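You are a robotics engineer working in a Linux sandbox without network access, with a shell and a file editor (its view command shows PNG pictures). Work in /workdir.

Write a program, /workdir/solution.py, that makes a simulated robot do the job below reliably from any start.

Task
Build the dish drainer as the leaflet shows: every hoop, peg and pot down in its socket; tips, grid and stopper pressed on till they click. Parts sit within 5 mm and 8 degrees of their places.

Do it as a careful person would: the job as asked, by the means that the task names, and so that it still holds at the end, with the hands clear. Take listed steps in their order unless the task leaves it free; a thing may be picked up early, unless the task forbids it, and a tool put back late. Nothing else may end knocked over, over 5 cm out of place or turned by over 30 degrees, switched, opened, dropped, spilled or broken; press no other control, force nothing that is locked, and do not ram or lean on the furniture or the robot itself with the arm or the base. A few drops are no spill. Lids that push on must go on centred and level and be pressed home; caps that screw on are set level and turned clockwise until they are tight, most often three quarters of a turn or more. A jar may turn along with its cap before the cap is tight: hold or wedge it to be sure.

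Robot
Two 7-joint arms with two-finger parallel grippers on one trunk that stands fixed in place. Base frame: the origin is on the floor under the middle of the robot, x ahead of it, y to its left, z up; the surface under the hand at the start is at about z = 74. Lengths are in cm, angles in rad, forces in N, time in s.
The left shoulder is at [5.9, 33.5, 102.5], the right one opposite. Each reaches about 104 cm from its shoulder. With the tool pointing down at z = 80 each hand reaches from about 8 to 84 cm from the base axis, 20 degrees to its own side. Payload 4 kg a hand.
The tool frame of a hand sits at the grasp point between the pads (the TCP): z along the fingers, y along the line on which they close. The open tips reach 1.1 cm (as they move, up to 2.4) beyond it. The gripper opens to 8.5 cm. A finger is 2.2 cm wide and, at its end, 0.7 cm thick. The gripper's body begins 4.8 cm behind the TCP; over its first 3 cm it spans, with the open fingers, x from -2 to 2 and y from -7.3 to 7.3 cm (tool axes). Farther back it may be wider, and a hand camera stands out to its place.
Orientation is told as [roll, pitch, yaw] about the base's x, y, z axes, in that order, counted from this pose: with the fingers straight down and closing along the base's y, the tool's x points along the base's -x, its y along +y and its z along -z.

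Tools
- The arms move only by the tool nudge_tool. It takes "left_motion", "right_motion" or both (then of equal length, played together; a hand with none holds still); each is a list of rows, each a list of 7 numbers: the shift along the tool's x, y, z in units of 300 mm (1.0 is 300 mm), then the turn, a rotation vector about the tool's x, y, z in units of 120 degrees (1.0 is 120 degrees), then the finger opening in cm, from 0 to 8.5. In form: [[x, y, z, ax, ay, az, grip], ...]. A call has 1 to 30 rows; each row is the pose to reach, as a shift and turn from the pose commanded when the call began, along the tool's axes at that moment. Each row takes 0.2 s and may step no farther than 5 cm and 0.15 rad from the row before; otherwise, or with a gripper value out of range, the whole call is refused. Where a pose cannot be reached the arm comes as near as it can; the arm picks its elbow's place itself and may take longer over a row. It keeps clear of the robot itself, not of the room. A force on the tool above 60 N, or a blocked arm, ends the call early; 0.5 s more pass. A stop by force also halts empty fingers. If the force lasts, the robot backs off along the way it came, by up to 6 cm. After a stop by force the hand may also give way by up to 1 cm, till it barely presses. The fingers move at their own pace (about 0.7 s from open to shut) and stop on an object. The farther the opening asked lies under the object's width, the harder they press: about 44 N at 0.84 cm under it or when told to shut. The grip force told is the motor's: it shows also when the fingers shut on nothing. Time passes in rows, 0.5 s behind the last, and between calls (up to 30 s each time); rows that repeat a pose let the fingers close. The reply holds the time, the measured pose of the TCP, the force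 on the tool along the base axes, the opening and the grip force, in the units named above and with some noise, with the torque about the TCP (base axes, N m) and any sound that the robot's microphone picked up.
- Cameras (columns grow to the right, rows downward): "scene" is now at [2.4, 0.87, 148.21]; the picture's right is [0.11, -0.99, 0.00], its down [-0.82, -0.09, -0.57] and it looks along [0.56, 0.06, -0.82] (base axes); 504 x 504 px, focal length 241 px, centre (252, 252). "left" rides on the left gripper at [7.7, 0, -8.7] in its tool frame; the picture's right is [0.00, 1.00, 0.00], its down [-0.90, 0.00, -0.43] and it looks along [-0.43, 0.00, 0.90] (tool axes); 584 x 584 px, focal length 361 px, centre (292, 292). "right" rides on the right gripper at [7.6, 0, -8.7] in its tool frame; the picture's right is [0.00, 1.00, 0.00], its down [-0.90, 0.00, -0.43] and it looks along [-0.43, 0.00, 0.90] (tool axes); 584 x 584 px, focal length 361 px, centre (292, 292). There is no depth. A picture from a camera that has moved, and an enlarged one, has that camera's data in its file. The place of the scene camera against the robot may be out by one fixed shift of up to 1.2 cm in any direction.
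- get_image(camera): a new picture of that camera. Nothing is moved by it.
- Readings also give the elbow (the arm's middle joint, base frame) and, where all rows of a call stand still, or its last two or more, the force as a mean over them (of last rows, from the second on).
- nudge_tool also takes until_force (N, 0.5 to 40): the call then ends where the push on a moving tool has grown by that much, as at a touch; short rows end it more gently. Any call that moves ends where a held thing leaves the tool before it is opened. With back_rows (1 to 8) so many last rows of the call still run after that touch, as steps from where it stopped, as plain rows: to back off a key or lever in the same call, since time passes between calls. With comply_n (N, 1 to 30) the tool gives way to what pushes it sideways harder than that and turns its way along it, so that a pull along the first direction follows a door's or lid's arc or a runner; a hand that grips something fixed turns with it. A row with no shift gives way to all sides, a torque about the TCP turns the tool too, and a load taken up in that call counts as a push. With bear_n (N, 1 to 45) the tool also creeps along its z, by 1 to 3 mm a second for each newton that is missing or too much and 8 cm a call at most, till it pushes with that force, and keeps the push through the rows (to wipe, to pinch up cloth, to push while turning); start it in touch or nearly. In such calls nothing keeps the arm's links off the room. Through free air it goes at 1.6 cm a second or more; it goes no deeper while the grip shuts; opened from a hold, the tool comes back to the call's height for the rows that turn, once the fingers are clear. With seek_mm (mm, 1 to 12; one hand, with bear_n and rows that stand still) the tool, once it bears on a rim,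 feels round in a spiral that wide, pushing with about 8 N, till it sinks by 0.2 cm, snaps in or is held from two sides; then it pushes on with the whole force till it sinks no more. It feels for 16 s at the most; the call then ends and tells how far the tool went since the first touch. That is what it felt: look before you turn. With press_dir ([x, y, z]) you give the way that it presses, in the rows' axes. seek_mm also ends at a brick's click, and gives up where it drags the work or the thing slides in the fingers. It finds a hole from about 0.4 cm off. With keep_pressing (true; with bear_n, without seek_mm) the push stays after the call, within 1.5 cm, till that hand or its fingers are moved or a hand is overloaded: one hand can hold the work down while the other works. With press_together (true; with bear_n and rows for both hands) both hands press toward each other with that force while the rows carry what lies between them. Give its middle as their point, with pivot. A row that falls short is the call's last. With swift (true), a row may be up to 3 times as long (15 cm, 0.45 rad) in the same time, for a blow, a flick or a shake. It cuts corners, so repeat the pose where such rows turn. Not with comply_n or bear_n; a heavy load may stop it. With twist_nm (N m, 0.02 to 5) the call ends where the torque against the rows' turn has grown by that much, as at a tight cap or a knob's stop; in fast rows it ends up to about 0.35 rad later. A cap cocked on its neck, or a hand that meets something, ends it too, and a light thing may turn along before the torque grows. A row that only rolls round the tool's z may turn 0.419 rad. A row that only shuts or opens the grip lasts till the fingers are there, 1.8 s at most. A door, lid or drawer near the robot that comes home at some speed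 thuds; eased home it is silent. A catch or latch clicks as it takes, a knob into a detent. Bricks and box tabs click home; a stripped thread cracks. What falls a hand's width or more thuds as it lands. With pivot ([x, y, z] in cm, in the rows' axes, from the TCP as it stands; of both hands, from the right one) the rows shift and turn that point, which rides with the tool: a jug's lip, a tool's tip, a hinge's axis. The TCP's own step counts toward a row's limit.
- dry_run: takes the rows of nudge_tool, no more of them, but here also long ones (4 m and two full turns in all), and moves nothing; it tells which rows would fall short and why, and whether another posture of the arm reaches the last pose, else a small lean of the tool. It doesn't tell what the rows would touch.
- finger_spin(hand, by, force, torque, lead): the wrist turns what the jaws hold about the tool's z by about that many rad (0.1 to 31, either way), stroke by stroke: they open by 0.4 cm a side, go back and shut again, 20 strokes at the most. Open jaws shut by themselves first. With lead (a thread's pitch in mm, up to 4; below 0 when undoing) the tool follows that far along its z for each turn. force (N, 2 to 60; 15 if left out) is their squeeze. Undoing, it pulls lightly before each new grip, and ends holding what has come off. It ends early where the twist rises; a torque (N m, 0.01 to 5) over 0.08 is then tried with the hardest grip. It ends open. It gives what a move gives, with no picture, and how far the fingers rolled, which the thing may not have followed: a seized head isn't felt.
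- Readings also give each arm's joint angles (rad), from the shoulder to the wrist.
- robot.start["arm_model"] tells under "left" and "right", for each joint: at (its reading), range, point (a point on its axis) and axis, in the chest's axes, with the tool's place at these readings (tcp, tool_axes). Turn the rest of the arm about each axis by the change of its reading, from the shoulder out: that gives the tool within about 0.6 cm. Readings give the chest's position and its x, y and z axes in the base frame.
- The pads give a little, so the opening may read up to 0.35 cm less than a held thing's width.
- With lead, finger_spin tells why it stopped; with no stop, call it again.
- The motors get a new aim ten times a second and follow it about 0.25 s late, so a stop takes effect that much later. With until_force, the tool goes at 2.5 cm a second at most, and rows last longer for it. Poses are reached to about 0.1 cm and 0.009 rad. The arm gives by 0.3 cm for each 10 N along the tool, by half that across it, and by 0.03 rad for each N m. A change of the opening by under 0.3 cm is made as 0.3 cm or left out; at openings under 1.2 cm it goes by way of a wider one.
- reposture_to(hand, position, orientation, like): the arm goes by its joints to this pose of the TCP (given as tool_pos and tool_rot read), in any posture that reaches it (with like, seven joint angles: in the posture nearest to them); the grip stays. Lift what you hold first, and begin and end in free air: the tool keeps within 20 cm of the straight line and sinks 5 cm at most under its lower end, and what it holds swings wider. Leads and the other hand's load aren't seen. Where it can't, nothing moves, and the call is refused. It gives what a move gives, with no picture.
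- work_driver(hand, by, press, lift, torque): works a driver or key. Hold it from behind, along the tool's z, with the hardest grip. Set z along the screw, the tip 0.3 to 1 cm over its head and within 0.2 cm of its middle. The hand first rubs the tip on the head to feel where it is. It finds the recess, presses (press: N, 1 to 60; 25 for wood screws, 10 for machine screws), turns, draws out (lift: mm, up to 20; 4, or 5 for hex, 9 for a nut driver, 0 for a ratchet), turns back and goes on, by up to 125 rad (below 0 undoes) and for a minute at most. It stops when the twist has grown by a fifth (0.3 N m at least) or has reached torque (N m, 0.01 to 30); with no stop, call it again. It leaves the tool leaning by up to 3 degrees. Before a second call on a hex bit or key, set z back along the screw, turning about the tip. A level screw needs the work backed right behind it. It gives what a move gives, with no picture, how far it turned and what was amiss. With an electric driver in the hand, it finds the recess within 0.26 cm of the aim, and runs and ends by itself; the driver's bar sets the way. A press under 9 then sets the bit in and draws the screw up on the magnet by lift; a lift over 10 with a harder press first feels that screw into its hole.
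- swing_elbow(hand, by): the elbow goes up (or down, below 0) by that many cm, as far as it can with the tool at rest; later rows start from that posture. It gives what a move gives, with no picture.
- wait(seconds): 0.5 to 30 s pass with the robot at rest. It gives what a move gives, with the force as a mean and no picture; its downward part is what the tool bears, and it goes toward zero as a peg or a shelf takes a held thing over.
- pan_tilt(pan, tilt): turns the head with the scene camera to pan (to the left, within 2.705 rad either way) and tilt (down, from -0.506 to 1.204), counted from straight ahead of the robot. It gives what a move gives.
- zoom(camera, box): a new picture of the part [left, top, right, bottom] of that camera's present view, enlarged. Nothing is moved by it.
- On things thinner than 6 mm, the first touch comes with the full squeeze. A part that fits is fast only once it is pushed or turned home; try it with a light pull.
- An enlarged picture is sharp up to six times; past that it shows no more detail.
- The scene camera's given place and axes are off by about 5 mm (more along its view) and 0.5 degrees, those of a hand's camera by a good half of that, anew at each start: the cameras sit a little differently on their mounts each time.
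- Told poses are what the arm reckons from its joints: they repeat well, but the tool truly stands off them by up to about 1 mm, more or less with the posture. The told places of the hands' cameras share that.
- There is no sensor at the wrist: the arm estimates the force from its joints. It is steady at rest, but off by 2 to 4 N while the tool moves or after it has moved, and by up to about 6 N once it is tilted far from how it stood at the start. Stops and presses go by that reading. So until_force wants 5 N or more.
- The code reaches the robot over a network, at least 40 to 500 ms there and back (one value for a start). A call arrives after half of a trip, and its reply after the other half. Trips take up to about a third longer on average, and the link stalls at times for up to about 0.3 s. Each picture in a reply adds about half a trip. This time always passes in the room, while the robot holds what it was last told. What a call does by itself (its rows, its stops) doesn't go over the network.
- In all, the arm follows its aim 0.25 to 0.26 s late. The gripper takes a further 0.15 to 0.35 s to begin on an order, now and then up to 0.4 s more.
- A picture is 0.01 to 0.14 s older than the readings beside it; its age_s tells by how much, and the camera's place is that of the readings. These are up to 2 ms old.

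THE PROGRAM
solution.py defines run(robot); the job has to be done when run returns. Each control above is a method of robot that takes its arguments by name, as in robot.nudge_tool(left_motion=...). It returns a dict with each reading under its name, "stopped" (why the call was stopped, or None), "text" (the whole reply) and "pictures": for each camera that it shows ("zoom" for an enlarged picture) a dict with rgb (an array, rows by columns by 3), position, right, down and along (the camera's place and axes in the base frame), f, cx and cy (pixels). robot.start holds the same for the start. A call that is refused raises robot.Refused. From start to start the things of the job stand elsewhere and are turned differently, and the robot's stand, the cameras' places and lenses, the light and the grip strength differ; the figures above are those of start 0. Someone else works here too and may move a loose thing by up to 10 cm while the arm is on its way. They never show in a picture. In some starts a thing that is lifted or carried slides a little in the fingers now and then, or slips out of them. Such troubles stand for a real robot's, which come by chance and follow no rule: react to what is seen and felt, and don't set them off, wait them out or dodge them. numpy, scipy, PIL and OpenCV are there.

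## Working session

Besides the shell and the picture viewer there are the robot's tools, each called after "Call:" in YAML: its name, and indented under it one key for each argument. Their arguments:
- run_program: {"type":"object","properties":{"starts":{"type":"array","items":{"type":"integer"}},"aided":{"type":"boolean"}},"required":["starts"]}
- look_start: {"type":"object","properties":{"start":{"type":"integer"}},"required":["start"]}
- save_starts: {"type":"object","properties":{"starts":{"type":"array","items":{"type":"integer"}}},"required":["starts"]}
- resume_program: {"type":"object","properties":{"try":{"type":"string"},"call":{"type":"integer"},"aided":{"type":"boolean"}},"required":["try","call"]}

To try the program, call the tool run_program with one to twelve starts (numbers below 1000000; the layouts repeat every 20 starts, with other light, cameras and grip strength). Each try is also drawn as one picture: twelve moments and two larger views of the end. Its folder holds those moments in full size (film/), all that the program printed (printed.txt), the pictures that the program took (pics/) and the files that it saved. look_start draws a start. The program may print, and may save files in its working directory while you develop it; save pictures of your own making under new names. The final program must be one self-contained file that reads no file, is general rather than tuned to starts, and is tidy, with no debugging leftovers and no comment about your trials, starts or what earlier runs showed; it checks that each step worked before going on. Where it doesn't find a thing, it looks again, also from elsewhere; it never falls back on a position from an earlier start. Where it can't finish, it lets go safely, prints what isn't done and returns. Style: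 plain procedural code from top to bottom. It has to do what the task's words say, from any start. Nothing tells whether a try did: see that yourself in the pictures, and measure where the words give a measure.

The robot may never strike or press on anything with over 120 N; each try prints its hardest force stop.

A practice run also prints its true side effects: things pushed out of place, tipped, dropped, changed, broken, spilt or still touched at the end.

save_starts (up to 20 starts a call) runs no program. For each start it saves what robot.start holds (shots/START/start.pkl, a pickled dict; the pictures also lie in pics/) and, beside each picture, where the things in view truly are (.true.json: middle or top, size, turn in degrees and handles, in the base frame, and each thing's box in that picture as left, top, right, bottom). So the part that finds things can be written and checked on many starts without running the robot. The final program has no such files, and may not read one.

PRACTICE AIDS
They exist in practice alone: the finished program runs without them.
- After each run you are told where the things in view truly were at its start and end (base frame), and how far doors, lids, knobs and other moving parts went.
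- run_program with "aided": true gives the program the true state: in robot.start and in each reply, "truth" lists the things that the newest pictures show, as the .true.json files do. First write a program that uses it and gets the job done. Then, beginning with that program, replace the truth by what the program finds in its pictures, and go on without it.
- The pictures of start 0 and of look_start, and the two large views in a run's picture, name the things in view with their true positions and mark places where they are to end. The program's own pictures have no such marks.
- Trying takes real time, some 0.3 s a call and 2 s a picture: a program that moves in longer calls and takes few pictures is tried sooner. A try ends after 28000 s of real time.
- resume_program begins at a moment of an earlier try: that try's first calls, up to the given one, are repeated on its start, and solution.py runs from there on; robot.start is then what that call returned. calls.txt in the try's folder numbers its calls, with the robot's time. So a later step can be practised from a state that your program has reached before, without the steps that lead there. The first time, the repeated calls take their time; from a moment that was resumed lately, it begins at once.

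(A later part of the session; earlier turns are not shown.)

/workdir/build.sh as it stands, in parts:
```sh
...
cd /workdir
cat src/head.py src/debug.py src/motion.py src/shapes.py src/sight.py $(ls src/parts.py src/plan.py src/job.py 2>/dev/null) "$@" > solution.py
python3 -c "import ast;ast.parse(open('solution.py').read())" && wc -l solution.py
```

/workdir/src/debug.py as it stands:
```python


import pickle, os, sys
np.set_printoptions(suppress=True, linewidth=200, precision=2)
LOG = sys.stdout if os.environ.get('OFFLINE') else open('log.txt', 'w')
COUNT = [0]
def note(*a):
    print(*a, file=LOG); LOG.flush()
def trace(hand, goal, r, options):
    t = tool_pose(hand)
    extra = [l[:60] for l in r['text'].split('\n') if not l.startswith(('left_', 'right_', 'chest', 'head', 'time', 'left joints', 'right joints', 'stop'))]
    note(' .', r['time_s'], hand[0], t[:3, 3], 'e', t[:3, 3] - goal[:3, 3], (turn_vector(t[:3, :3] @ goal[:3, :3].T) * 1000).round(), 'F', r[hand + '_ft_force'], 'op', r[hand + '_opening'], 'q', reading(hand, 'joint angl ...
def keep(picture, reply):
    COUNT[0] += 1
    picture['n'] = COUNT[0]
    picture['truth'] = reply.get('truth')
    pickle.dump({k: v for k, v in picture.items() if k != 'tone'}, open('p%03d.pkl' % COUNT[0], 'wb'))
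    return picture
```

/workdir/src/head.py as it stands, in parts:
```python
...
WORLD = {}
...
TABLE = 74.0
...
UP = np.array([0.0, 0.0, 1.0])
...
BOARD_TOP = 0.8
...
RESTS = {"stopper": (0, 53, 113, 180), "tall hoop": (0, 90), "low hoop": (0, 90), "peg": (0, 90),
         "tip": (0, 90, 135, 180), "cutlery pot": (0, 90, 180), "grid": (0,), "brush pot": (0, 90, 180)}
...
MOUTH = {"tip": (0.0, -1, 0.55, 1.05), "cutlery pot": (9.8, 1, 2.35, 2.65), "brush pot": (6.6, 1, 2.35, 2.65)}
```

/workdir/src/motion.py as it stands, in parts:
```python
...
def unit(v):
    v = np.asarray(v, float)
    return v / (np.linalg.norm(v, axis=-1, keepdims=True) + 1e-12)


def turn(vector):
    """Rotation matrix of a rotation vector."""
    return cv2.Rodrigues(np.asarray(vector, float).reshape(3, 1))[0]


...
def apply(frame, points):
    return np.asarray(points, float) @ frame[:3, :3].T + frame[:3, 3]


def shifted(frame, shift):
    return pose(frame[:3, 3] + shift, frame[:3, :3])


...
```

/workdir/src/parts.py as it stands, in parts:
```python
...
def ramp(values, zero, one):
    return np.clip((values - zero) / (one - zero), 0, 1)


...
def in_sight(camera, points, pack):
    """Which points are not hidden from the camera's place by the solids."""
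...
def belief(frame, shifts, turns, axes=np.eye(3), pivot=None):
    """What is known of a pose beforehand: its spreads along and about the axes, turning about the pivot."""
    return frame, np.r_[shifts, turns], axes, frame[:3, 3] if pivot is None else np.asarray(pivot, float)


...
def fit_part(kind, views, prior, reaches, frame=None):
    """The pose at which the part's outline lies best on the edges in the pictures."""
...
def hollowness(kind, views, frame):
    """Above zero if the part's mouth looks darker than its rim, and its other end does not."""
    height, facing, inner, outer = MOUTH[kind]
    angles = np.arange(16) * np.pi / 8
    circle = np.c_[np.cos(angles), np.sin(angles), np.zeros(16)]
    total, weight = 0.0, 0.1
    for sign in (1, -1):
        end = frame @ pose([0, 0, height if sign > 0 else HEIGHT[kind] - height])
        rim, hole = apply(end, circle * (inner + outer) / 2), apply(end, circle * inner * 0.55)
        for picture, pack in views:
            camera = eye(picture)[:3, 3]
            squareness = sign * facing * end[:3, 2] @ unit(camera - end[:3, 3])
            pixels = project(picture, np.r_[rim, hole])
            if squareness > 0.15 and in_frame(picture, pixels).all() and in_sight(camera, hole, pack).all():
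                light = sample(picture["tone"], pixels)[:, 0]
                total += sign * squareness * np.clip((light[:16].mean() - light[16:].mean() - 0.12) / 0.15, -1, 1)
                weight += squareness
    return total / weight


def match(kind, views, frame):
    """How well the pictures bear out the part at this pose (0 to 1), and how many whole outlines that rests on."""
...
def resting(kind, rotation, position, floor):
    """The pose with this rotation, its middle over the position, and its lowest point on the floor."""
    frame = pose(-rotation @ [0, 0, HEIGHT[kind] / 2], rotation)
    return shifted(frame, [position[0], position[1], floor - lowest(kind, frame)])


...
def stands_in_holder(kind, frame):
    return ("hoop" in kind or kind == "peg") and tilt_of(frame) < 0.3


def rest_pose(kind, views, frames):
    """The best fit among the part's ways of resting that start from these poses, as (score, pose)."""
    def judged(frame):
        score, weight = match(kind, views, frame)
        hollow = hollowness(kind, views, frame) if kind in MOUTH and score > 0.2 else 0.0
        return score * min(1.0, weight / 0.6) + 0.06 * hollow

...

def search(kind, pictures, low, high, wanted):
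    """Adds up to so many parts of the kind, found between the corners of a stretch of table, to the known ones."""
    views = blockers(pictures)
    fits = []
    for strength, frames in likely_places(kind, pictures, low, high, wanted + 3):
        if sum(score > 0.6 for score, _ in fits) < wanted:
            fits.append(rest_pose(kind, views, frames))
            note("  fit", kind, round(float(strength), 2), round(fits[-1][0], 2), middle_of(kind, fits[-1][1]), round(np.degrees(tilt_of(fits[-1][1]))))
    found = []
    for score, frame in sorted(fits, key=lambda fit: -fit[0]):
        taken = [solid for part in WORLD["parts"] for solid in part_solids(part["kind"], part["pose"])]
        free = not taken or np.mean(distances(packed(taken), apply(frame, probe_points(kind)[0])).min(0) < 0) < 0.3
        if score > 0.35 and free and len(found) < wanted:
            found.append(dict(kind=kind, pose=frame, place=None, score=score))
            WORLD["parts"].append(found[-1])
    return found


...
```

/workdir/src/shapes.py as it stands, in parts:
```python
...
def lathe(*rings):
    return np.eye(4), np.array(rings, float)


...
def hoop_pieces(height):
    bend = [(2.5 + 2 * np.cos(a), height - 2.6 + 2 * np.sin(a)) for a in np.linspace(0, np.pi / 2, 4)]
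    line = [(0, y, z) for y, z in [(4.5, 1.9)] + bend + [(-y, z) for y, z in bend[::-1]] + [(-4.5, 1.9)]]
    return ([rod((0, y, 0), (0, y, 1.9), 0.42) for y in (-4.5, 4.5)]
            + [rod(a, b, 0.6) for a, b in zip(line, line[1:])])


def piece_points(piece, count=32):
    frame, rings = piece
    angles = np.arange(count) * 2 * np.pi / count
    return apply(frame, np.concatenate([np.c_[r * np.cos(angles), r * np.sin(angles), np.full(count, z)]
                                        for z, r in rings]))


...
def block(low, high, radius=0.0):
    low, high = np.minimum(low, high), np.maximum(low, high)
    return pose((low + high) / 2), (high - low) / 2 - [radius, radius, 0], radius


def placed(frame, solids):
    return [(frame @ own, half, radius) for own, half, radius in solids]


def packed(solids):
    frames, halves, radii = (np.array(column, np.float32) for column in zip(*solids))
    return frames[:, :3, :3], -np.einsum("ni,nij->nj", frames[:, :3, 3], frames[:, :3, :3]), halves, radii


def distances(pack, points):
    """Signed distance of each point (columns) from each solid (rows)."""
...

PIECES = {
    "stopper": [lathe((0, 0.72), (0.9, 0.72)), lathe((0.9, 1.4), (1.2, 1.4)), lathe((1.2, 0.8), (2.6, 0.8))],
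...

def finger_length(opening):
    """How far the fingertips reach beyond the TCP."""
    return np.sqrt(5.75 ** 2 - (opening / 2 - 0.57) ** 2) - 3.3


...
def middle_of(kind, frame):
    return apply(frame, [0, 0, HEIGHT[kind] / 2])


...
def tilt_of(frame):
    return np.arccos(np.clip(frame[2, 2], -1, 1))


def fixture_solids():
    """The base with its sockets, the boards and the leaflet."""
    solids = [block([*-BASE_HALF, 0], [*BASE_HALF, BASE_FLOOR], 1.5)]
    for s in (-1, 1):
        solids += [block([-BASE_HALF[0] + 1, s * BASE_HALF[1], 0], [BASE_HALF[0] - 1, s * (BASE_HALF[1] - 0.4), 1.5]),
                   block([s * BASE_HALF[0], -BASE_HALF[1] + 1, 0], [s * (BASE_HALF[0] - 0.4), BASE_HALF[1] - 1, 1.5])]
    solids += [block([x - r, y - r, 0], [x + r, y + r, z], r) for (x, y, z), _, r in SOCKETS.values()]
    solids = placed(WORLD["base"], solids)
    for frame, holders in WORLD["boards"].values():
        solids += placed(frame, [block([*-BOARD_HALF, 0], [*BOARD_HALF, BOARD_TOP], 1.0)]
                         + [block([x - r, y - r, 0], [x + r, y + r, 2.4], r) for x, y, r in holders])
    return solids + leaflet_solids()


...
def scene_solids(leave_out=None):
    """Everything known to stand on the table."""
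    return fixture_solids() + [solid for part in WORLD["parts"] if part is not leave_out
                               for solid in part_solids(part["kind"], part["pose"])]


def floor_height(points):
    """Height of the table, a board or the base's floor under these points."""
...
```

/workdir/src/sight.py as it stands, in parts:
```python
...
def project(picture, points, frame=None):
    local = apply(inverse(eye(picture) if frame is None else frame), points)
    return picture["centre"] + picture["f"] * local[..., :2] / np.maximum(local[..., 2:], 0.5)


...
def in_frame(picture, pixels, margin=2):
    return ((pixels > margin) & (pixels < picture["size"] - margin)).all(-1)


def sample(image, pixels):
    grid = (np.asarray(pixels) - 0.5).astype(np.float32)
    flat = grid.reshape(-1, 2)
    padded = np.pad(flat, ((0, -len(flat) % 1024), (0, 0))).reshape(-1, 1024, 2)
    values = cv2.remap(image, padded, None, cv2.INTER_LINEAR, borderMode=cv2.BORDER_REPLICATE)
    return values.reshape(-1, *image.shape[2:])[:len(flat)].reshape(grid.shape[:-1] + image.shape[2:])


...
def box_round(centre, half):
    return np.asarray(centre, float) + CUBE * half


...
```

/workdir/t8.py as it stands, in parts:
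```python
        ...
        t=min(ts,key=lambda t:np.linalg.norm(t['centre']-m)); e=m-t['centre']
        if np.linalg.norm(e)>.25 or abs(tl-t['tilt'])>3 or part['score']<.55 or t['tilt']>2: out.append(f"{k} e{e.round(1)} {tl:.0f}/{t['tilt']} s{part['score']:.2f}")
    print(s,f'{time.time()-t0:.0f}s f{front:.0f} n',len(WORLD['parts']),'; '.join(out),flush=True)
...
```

View /workdir/v/a.png

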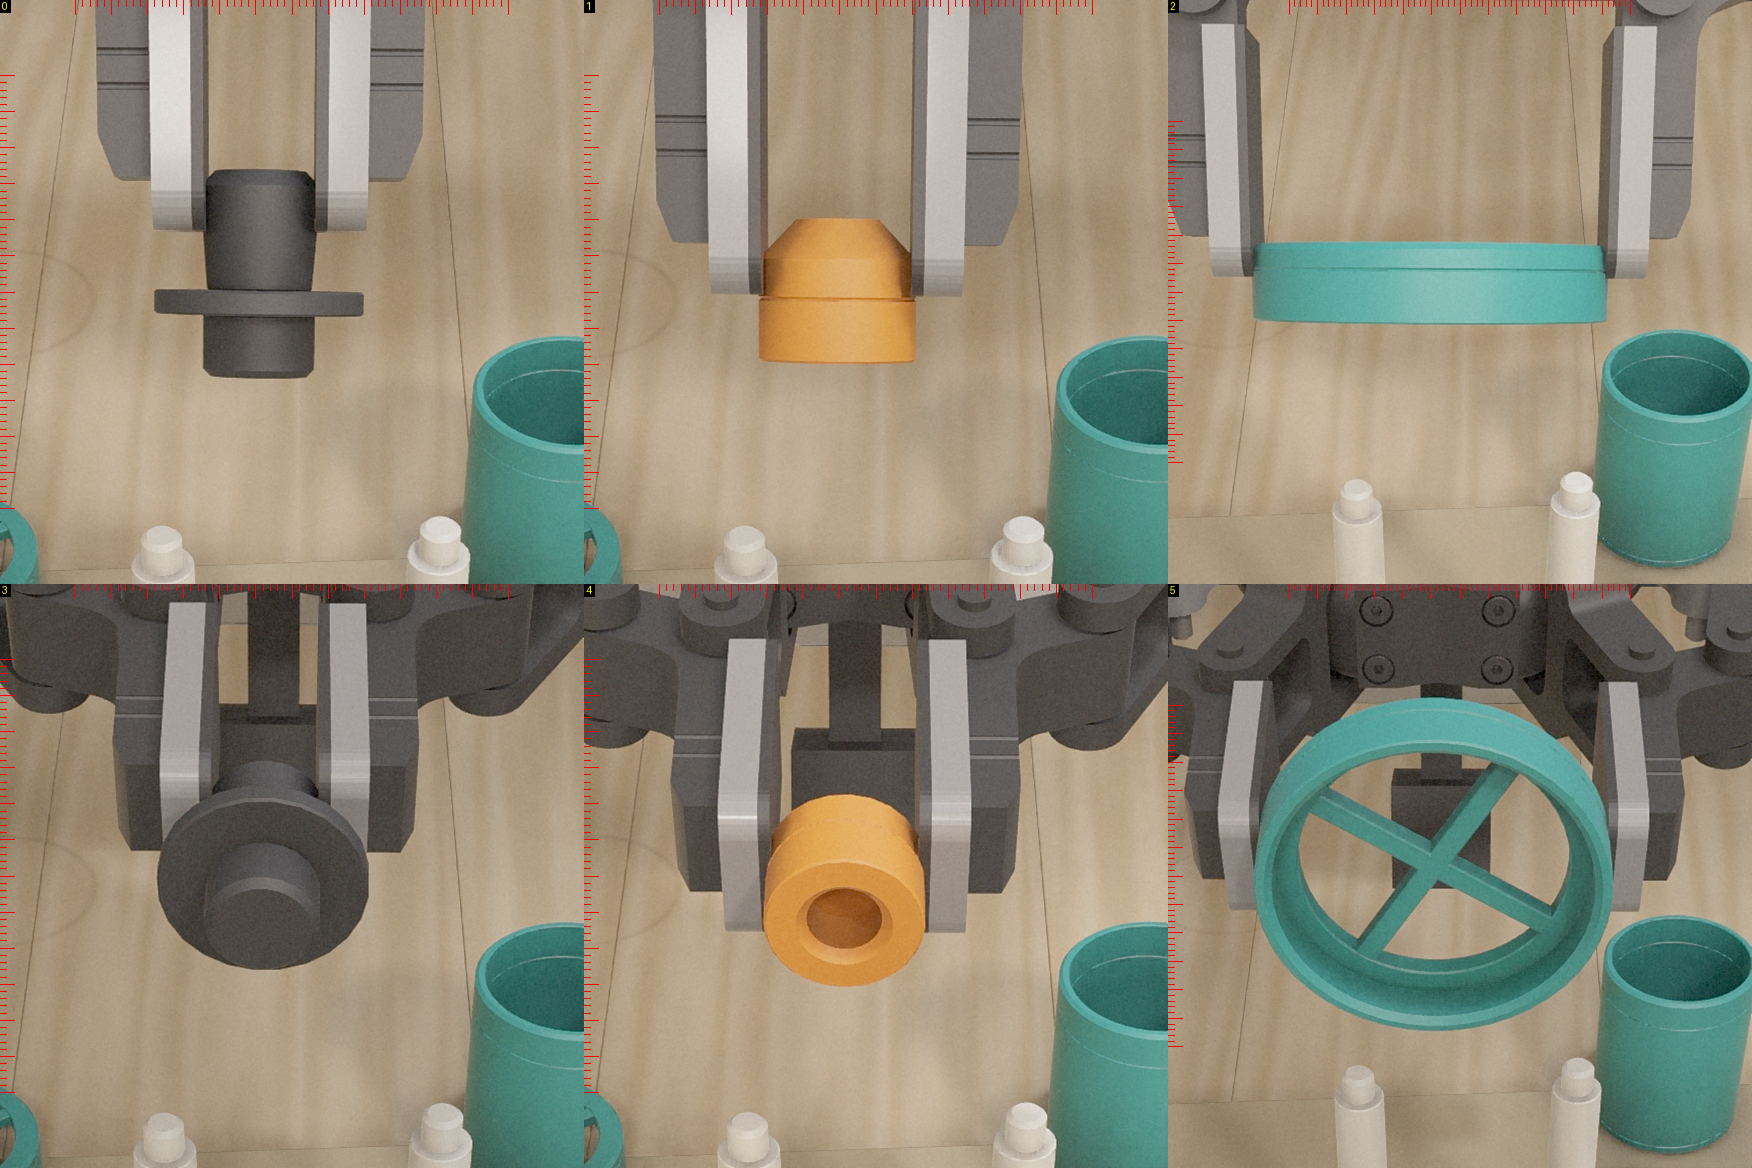

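```bash
cd /workdir
python3 - <<'E'
s=open('src/shapes.py').read()
a=s.index('PIECES = {'); b=s.index('def finger_length')
s=s[:a]+'''def piece_surface(piece, spacing):
    frame, rings = piece
    profile = np.r_[[[rings[0, 0], 0]], rings, [[rings[-1, 0], 0]]]
    steps = [np.linspace(a, b, int(np.linalg.norm(b - a) / spacing) + 1, endpoint=False)
             for a, b in zip(profile, profile[1:])]
    return np.concatenate([piece_points((frame, [ring]), int(6.3 * ring[1] / spacing) + 2)
                           for ring in np.concatenate(steps)])


PIECES = {
    "stopper": [lathe((0, 0.63), (0.12, 0.75), (0.85, 0.75)), lathe((0.85, 1.4), (1.15, 1.4)),
                lathe((1.15, 0.7), (2.5, 0.78), (2.7, 0.6))],
    "tall hoop": hoop_pieces(11.6),
    "low hoop": hoop_pieces(8.3),
    "peg": [lathe((0, 0.42), (0.12, 0.52), (1.9, 0.52)), lathe((1.9, 0.72), (10.0, 0.72)),
            lathe((10.0, 0.47), (10.7, 0.47), (10.8, 0.37))],
    "tip": [lathe((0, 1.05), (0.85, 1.05), (1.35, 1.0), (1.88, 0.56))],
    "cutlery pot": [lathe((0, 2.47), (0.2, 2.65), (9.8, 2.65))],
    "grid": [lathe((0, 3.0), (0.85, 3.0), (1.25, 2.95))],
    "brush pot": [lathe((0, 2.47), (0.2, 2.65), (6.6, 2.65))],
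}
CLOUDS = {kind: [piece_points(piece) for piece in pieces] for kind, pieces in PIECES.items()}
HEIGHT = {kind: np.concatenate(clouds)[:, 2].max() for kind, clouds in CLOUDS.items()}
SURFACE = {kind: np.concatenate([piece_surface(piece, 0.4 if HEIGHT[kind] < 3 else 0.8) for piece in pieces])
           for kind, pieces in PIECES.items()}


'''+s[b:]
s=s.replace('''    return fixture_solids() + [solid for part''','''    return fixture_solids() + [solid for part''')
s=s.replace('''    solids = placed(WORLD["base"], solids)
''','''    solids = placed(WORLD["base"], solids) + [block([-50, -150, TABLE - 10], [200, 150, TABLE])]
''').replace('"""The base with its sockets, the boards and the leaflet."""','"""The base with its sockets, the table, the boards and the leaflet."""')
open('src/shapes.py','w').write(s)
s=open('src/parts.py').read()
s=s.replace('''        rim, hole = apply(end, circle * (inner + outer) / 2), apply(end, circle * inner * 0.55)
''','''        rim = apply(end, np.linspace(inner - 0.05, outer - 0.05, 4)[:, None, None] * circle)
        hole = apply(end, np.concatenate([circle * inner * 0.3, circle * inner * 0.65]))
''').replace('''            pixels = project(picture, np.r_[rim, hole])
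            if squareness > 0.15 and in_frame(picture, pixels).all() and in_sight(camera, hole, pack).all():
                light = sample(picture["tone"], pixels)[:, 0]
                total += sign * squareness * np.clip((light[:16].mean() - light[16:].mean() - 0.12) / 0.15, -1, 1)
''','''            if (squareness > 0.15 and in_frame(picture, project(picture, rim)).all()
                    and in_sight(camera, hole, pack).all()):
                edge, middle = (sample(picture["tone"], project(picture, points))[..., 0] for points in (rim, hole))
                contrast = np.median(edge.max(0)) - middle.mean() + middle.std()
                if DEBUG: note("   hollow", kind, round(np.degrees(tilt_of(frame))), sign, round(squareness, 2), round(float(contrast), 2))
                total += sign * squareness * np.clip((contrast - 0.17) / 0.1, -1, 1)
''')
a=s.index('    def judged(frame)'); b=s.index('def search(')
s=s[:a]+'''    fixtures = packed(fixture_solids())

    def hovering(frame):
        return 0.0 if stands_in_holder(kind, frame) else distances(fixtures, apply(frame, SURFACE[kind])).min()

    def fitted(frame, rise, lean, reaches, strictness=0.4):
        prior = belief(frame, [2, 2, rise], [lean, lean, 0.5], pivot=middle_of(kind, frame))
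        frame = fit_part(kind, views, prior, reaches)
        score, weight = match(kind, views, frame)
        score = score * min(1.0, weight / 0.6) - strictness * ramp(abs(hovering(frame)), 0.15, 0.9)
        return score + (0.08 * hollowness(kind, views, frame) if kind in MOUTH and score > 0.2 else 0.0), frame

    def best(fits):
        return max(fits, key=lambda fit: fit[0])

    rough = sorted((fitted(frame, 0.4, 0.02, (0.9, 0.5), 0.0) for frame in frames), key=lambda fit: -fit[0])
    level, leaning = [], []
    for score, frame in rough[:3]:
        tilt = min(np.radians(RESTS[kind]), key=lambda rest: abs(rest - tilt_of(frame)))
        rotation = turn(unit(np.cross(UP, frame[:3, 2])) * (tilt - tilt_of(frame))) @ frame[:3, :3]
        middle = middle_of(kind, frame)
        floors = set(floor_height(box_round(middle, np.ptp(apply(frame, SURFACE[kind]), axis=0) / 2 + 0.5)))
        for floor in {TABLE + BOARD_TOP} if stands_in_holder(kind, frame) else floors:
            level.append(fitted(resting(kind, rotation, middle, floor), 0.02, 0.003, (0.5, 0.3, 0.2)))
        if score > 0.15 and (max(floors) > TABLE or not WORLD["boards"]):
            frame = fitted(frame, 0.5, 0.6, (0.7, 0.5, 0.3, 0.3))[1]
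            for _ in range(2):
                score, frame = fitted(shifted(frame, -hovering(frame) * UP), 0.06, 0.1, (0.3, 0.2))
            lean = np.abs(np.radians(RESTS[kind]) - tilt_of(frame)).min()
            if lean > (0.2 if kind in ("tip", "stopper") else 0.07):
                leaning.append((score - 0.02, frame))
    return best(level + leaning)


'''+s[b:]
open('src/parts.py','w').write(s)
E
echo "DEBUG = bool(os.environ.get('DEBUG'))" >> src/debug.py
export OMP_NUM_THREADS=1; sed -i "s/if np.linalg.norm(e)>.25 or abs(tl-t\['tilt'\])>3 or part\['score'\]<.55 or t\['tilt'\]>2:/if np.linalg.norm(e)>.3 or abs(tl-t['tilt'])>3 or part['score']<.55:/; s/if not ts: out.append(\(.*\)); continue/if not ts: out+=[\1]*int(tl>1 or part['score']<.7); continue/" t8.py;  python3 t8.py 'range(10)' > v/o1.txt 2>&1 & python3 t8.py 'range(10,20)' > v/o2.txt 2>&1; wait; cat v/o1.txt v/o2.txt | sed 's/  */ /g'
```

```text
0 9s f-25 n 16 
1 7s f-19 n 16 grid e[-0. 0.1 0.1] 4/0 s0.80
2 7s f-18 n 16 grid e[ 0.4 -0.4 -0.8] 0/0 s0.71; tip e[0.2 0.1 0.3] 19/38 s0.80; stopper? [ 45.5 -45.4 75.2] 113 s0.74
3 7s f-21 n 16 grid e[ 0.1 -0.1 0. ] 4/0 s0.78
4 7s f-22 n 16 cutlery pot e[ 0.2 -0.1 0. ] 180/0 s0.73; grid e[0.1 0. 0.2] 4/0 s0.72
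5 7s f-26 n 16 
6 8s f-21 n 16 cutlery pot e[0.1 0.1 0. ] 180/0 s0.75
7 7s f-21 n 16 
8 8s f-21 n 16 
9 9s f-25 n 16 
10 8s f-26 n 16 cutlery pot e[ 0.2 -0. 0.1] 166/12 s0.67; tip e[-0.4 0.1 0.7] 180/180 s0.91
11 9s f-25 n 16 grid e[-0.1 0.1 0.2] 5/0 s0.77; tip e[-0.1 0.2 -0.3] 90/29 s0.72
12 8s f-26 n 16 
13 11s f-28 n 16 brush pot e[-0.2 0. 0.2] 10/14 s0.82; grid e[ 0.1 -0.1 0. ] 0/0 s0.49; tip e[-0. 0. 0.1] 167/0 s0.76; tip e[0. 0.1 0.1] 166/0 s0.71; stopper? [ 51.8 -14. 76.2] 0 s0.67
14 8s f-22 n 16 grid e[-0.1 -0.1 0.1] 17/13 s0.76; tip e[-0. -0. -0.] 22/26 s0.85
15 8s f-20 n 16 
16 8s f-24 n 16 
17 7s f-23 n 16 
18 7s f-24 n 16 grid e[-0.1 0. 0.1] 4/0 s0.76; tip e[-0.1 -0.1 -0.2] 135/35 s0.75; stopper? [ 71.6 -43.9 75.2] 113 s0.69
19 7s f-21 n 16 
```

```bash
cd /workdir; wc -l src/*.py; cat build.sh; cat src/head.py src/debug.py
```

```text
   19 src/debug.py
   44 src/head.py
  117 src/motion.py
  382 src/parts.py
   10 src/plan.py
  187 src/shapes.py
  204 src/sight.py
  963 total
#!/bin/bash
# usage: build.sh [extra files...]  (debug build)
cd /workdir
cat src/head.py src/debug.py src/motion.py src/shapes.py src/sight.py $(ls src/parts.py src/plan.py src/job.py 2>/dev/null) "$@" > solution.py
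python3 -c "import ast;ast.parse(open('solution.py').read())" && wc -l solution.py
"""Builds the dish drainer in the order of its leaflet. Lengths are in cm, angles in rad, forces in N."""

import itertools

import cv2
import numpy as np
from scipy.optimize import least_squares
from scipy.spatial.transform import Rotation

WORLD = {}
SIDE = {"left": 1, "right": -1}
TABLE = 74.0
FINGERS_DOWN = np.diag([-1.0, 1.0, -1.0])
CUBE = np.array(list(itertools.product((-1.0, 1.0), repeat=3)))
UP = np.array([0.0, 0.0, 1.0])
SHOULDER = {hand: np.array([6.0, 33.5 * side, 102.5]) for hand, side in SIDE.items()}
UPPER_ARM, FOREARM, WRIST = 42.1, 31.4, 31.0

# The base, with x towards its pot rings. A socket is (middle of its top, inner and outer radius of its top).
BASE_HALF = np.array([16.5, 12.0])
BASE_FLOOR = 0.7
SOCKETS = {("hoop", k, side): (np.array([-13.8 + 3.5 * k, 4.0 + 4.5 * side, 2.6]), 0.66, 0.87)
           for k in range(6) for side in (-1, 1)}
SOCKETS.update({("peg", k): (np.array([-12.5 + 7.5 * k, -7.8, 2.6]), 0.79, 1.015) for k in range(3)})
SOCKETS[("drain",)] = (np.array([11.7, -8.5, 1.63]), 1.02, 1.35)
SOCKETS[("ring", 0)] = (np.array([11.7, 6.8, 2.37]), 2.88, 3.14)
SOCKETS[("ring", 1)] = (np.array([11.7, -1.2, 2.37]), 2.88, 3.14)

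# The boards that hold the hoops and the pegs, with x away from the robot. A holder is (x, y, radius).
BOARD_HALF = np.array([16.0, 12.0])
BOARD_TOP = 0.8
HOOP_HOLDERS = [(x, y, 0.75) for x in (-12, -3, 3, 12) for y in (-7.5, 0, 7.5)]
PEG_HOLDERS = [(x, 0, 0.85) for x in (-11.5, -5.33, 0.85)]
LEAFLET_LEAN = np.eye(4)
LEAFLET_LEAN[:3, :3] = Rotation.from_rotvec([0, 0.52, 0]).as_matrix()

# Each kind of part: how many there are, its colour, and the tilts in degrees at which it can lie at rest.
COUNTS = {"stopper": 1, "tall hoop": 3, "low hoop": 3, "peg": 3, "tip": 3, "cutlery pot": 1, "grid": 1, "brush pot": 1}
COLOUR = {"stopper": "black", "tall hoop": "white", "low hoop": "teal", "peg": "white", "tip": "orange",
          "cutlery pot": "white", "grid": "teal", "brush pot": "teal"}
RESTS = {"stopper": (0, 53, 113, 180), "tall hoop": (0, 90), "low hoop": (0, 90), "peg": (0, 90),
         "tip": (0, 90, 135, 180), "cutlery pot": (0, 90, 180), "grid": (0,), "brush pot": (0, 90, 180)}
# The opening of a hollow part: (its height, the way it faces along the axis, inner and outer radius of its rim).
MOUTH = {"tip": (0.0, -1, 0.55, 1.05), "cutlery pot": (9.8, 1, 2.35, 2.65), "brush pot": (6.6, 1, 2.35, 2.65)}


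import pickle, os, sys
np.set_printoptions(suppress=True, linewidth=200, precision=2)
LOG = sys.stdout if os.environ.get('OFFLINE') else open('log.txt', 'w')
COUNT = [0]
def note(*a):
    print(*a, file=LOG); LOG.flush()
def trace(hand, goal, r, options):
    t = tool_pose(hand)
    extra = [l[:60] for l in r['text'].split('\n') if not l.startswith(('left_', 'right_', 'chest', 'head', 'time', 'left joints', 'right joints', 'stop'))]
    note(' .', r['time_s'], hand[0], t[:3, 3], 'e', t[:3, 3] - goal[:3, 3], (turn_vector(t[:3, :3] @ goal[:3, :3].T) * 1000).round(), 'F', r[hand + '_ft_force'], 'op', r[hand + '_opening'], 'q', reading(hand, 'joint angles'), options or '', (r['stopped'] or '')[11:75], extra or '')
def keep(picture, reply):
    COUNT[0] += 1
    picture['n'] = COUNT[0]
    picture['truth'] = reply.get('truth')
    pickle.dump({k: v for k, v in picture.items() if k != 'tone'}, open('p%03d.pkl' % COUNT[0], 'wb'))
    return picture
DEBUG = bool(os.environ.get('DEBUG'))
```

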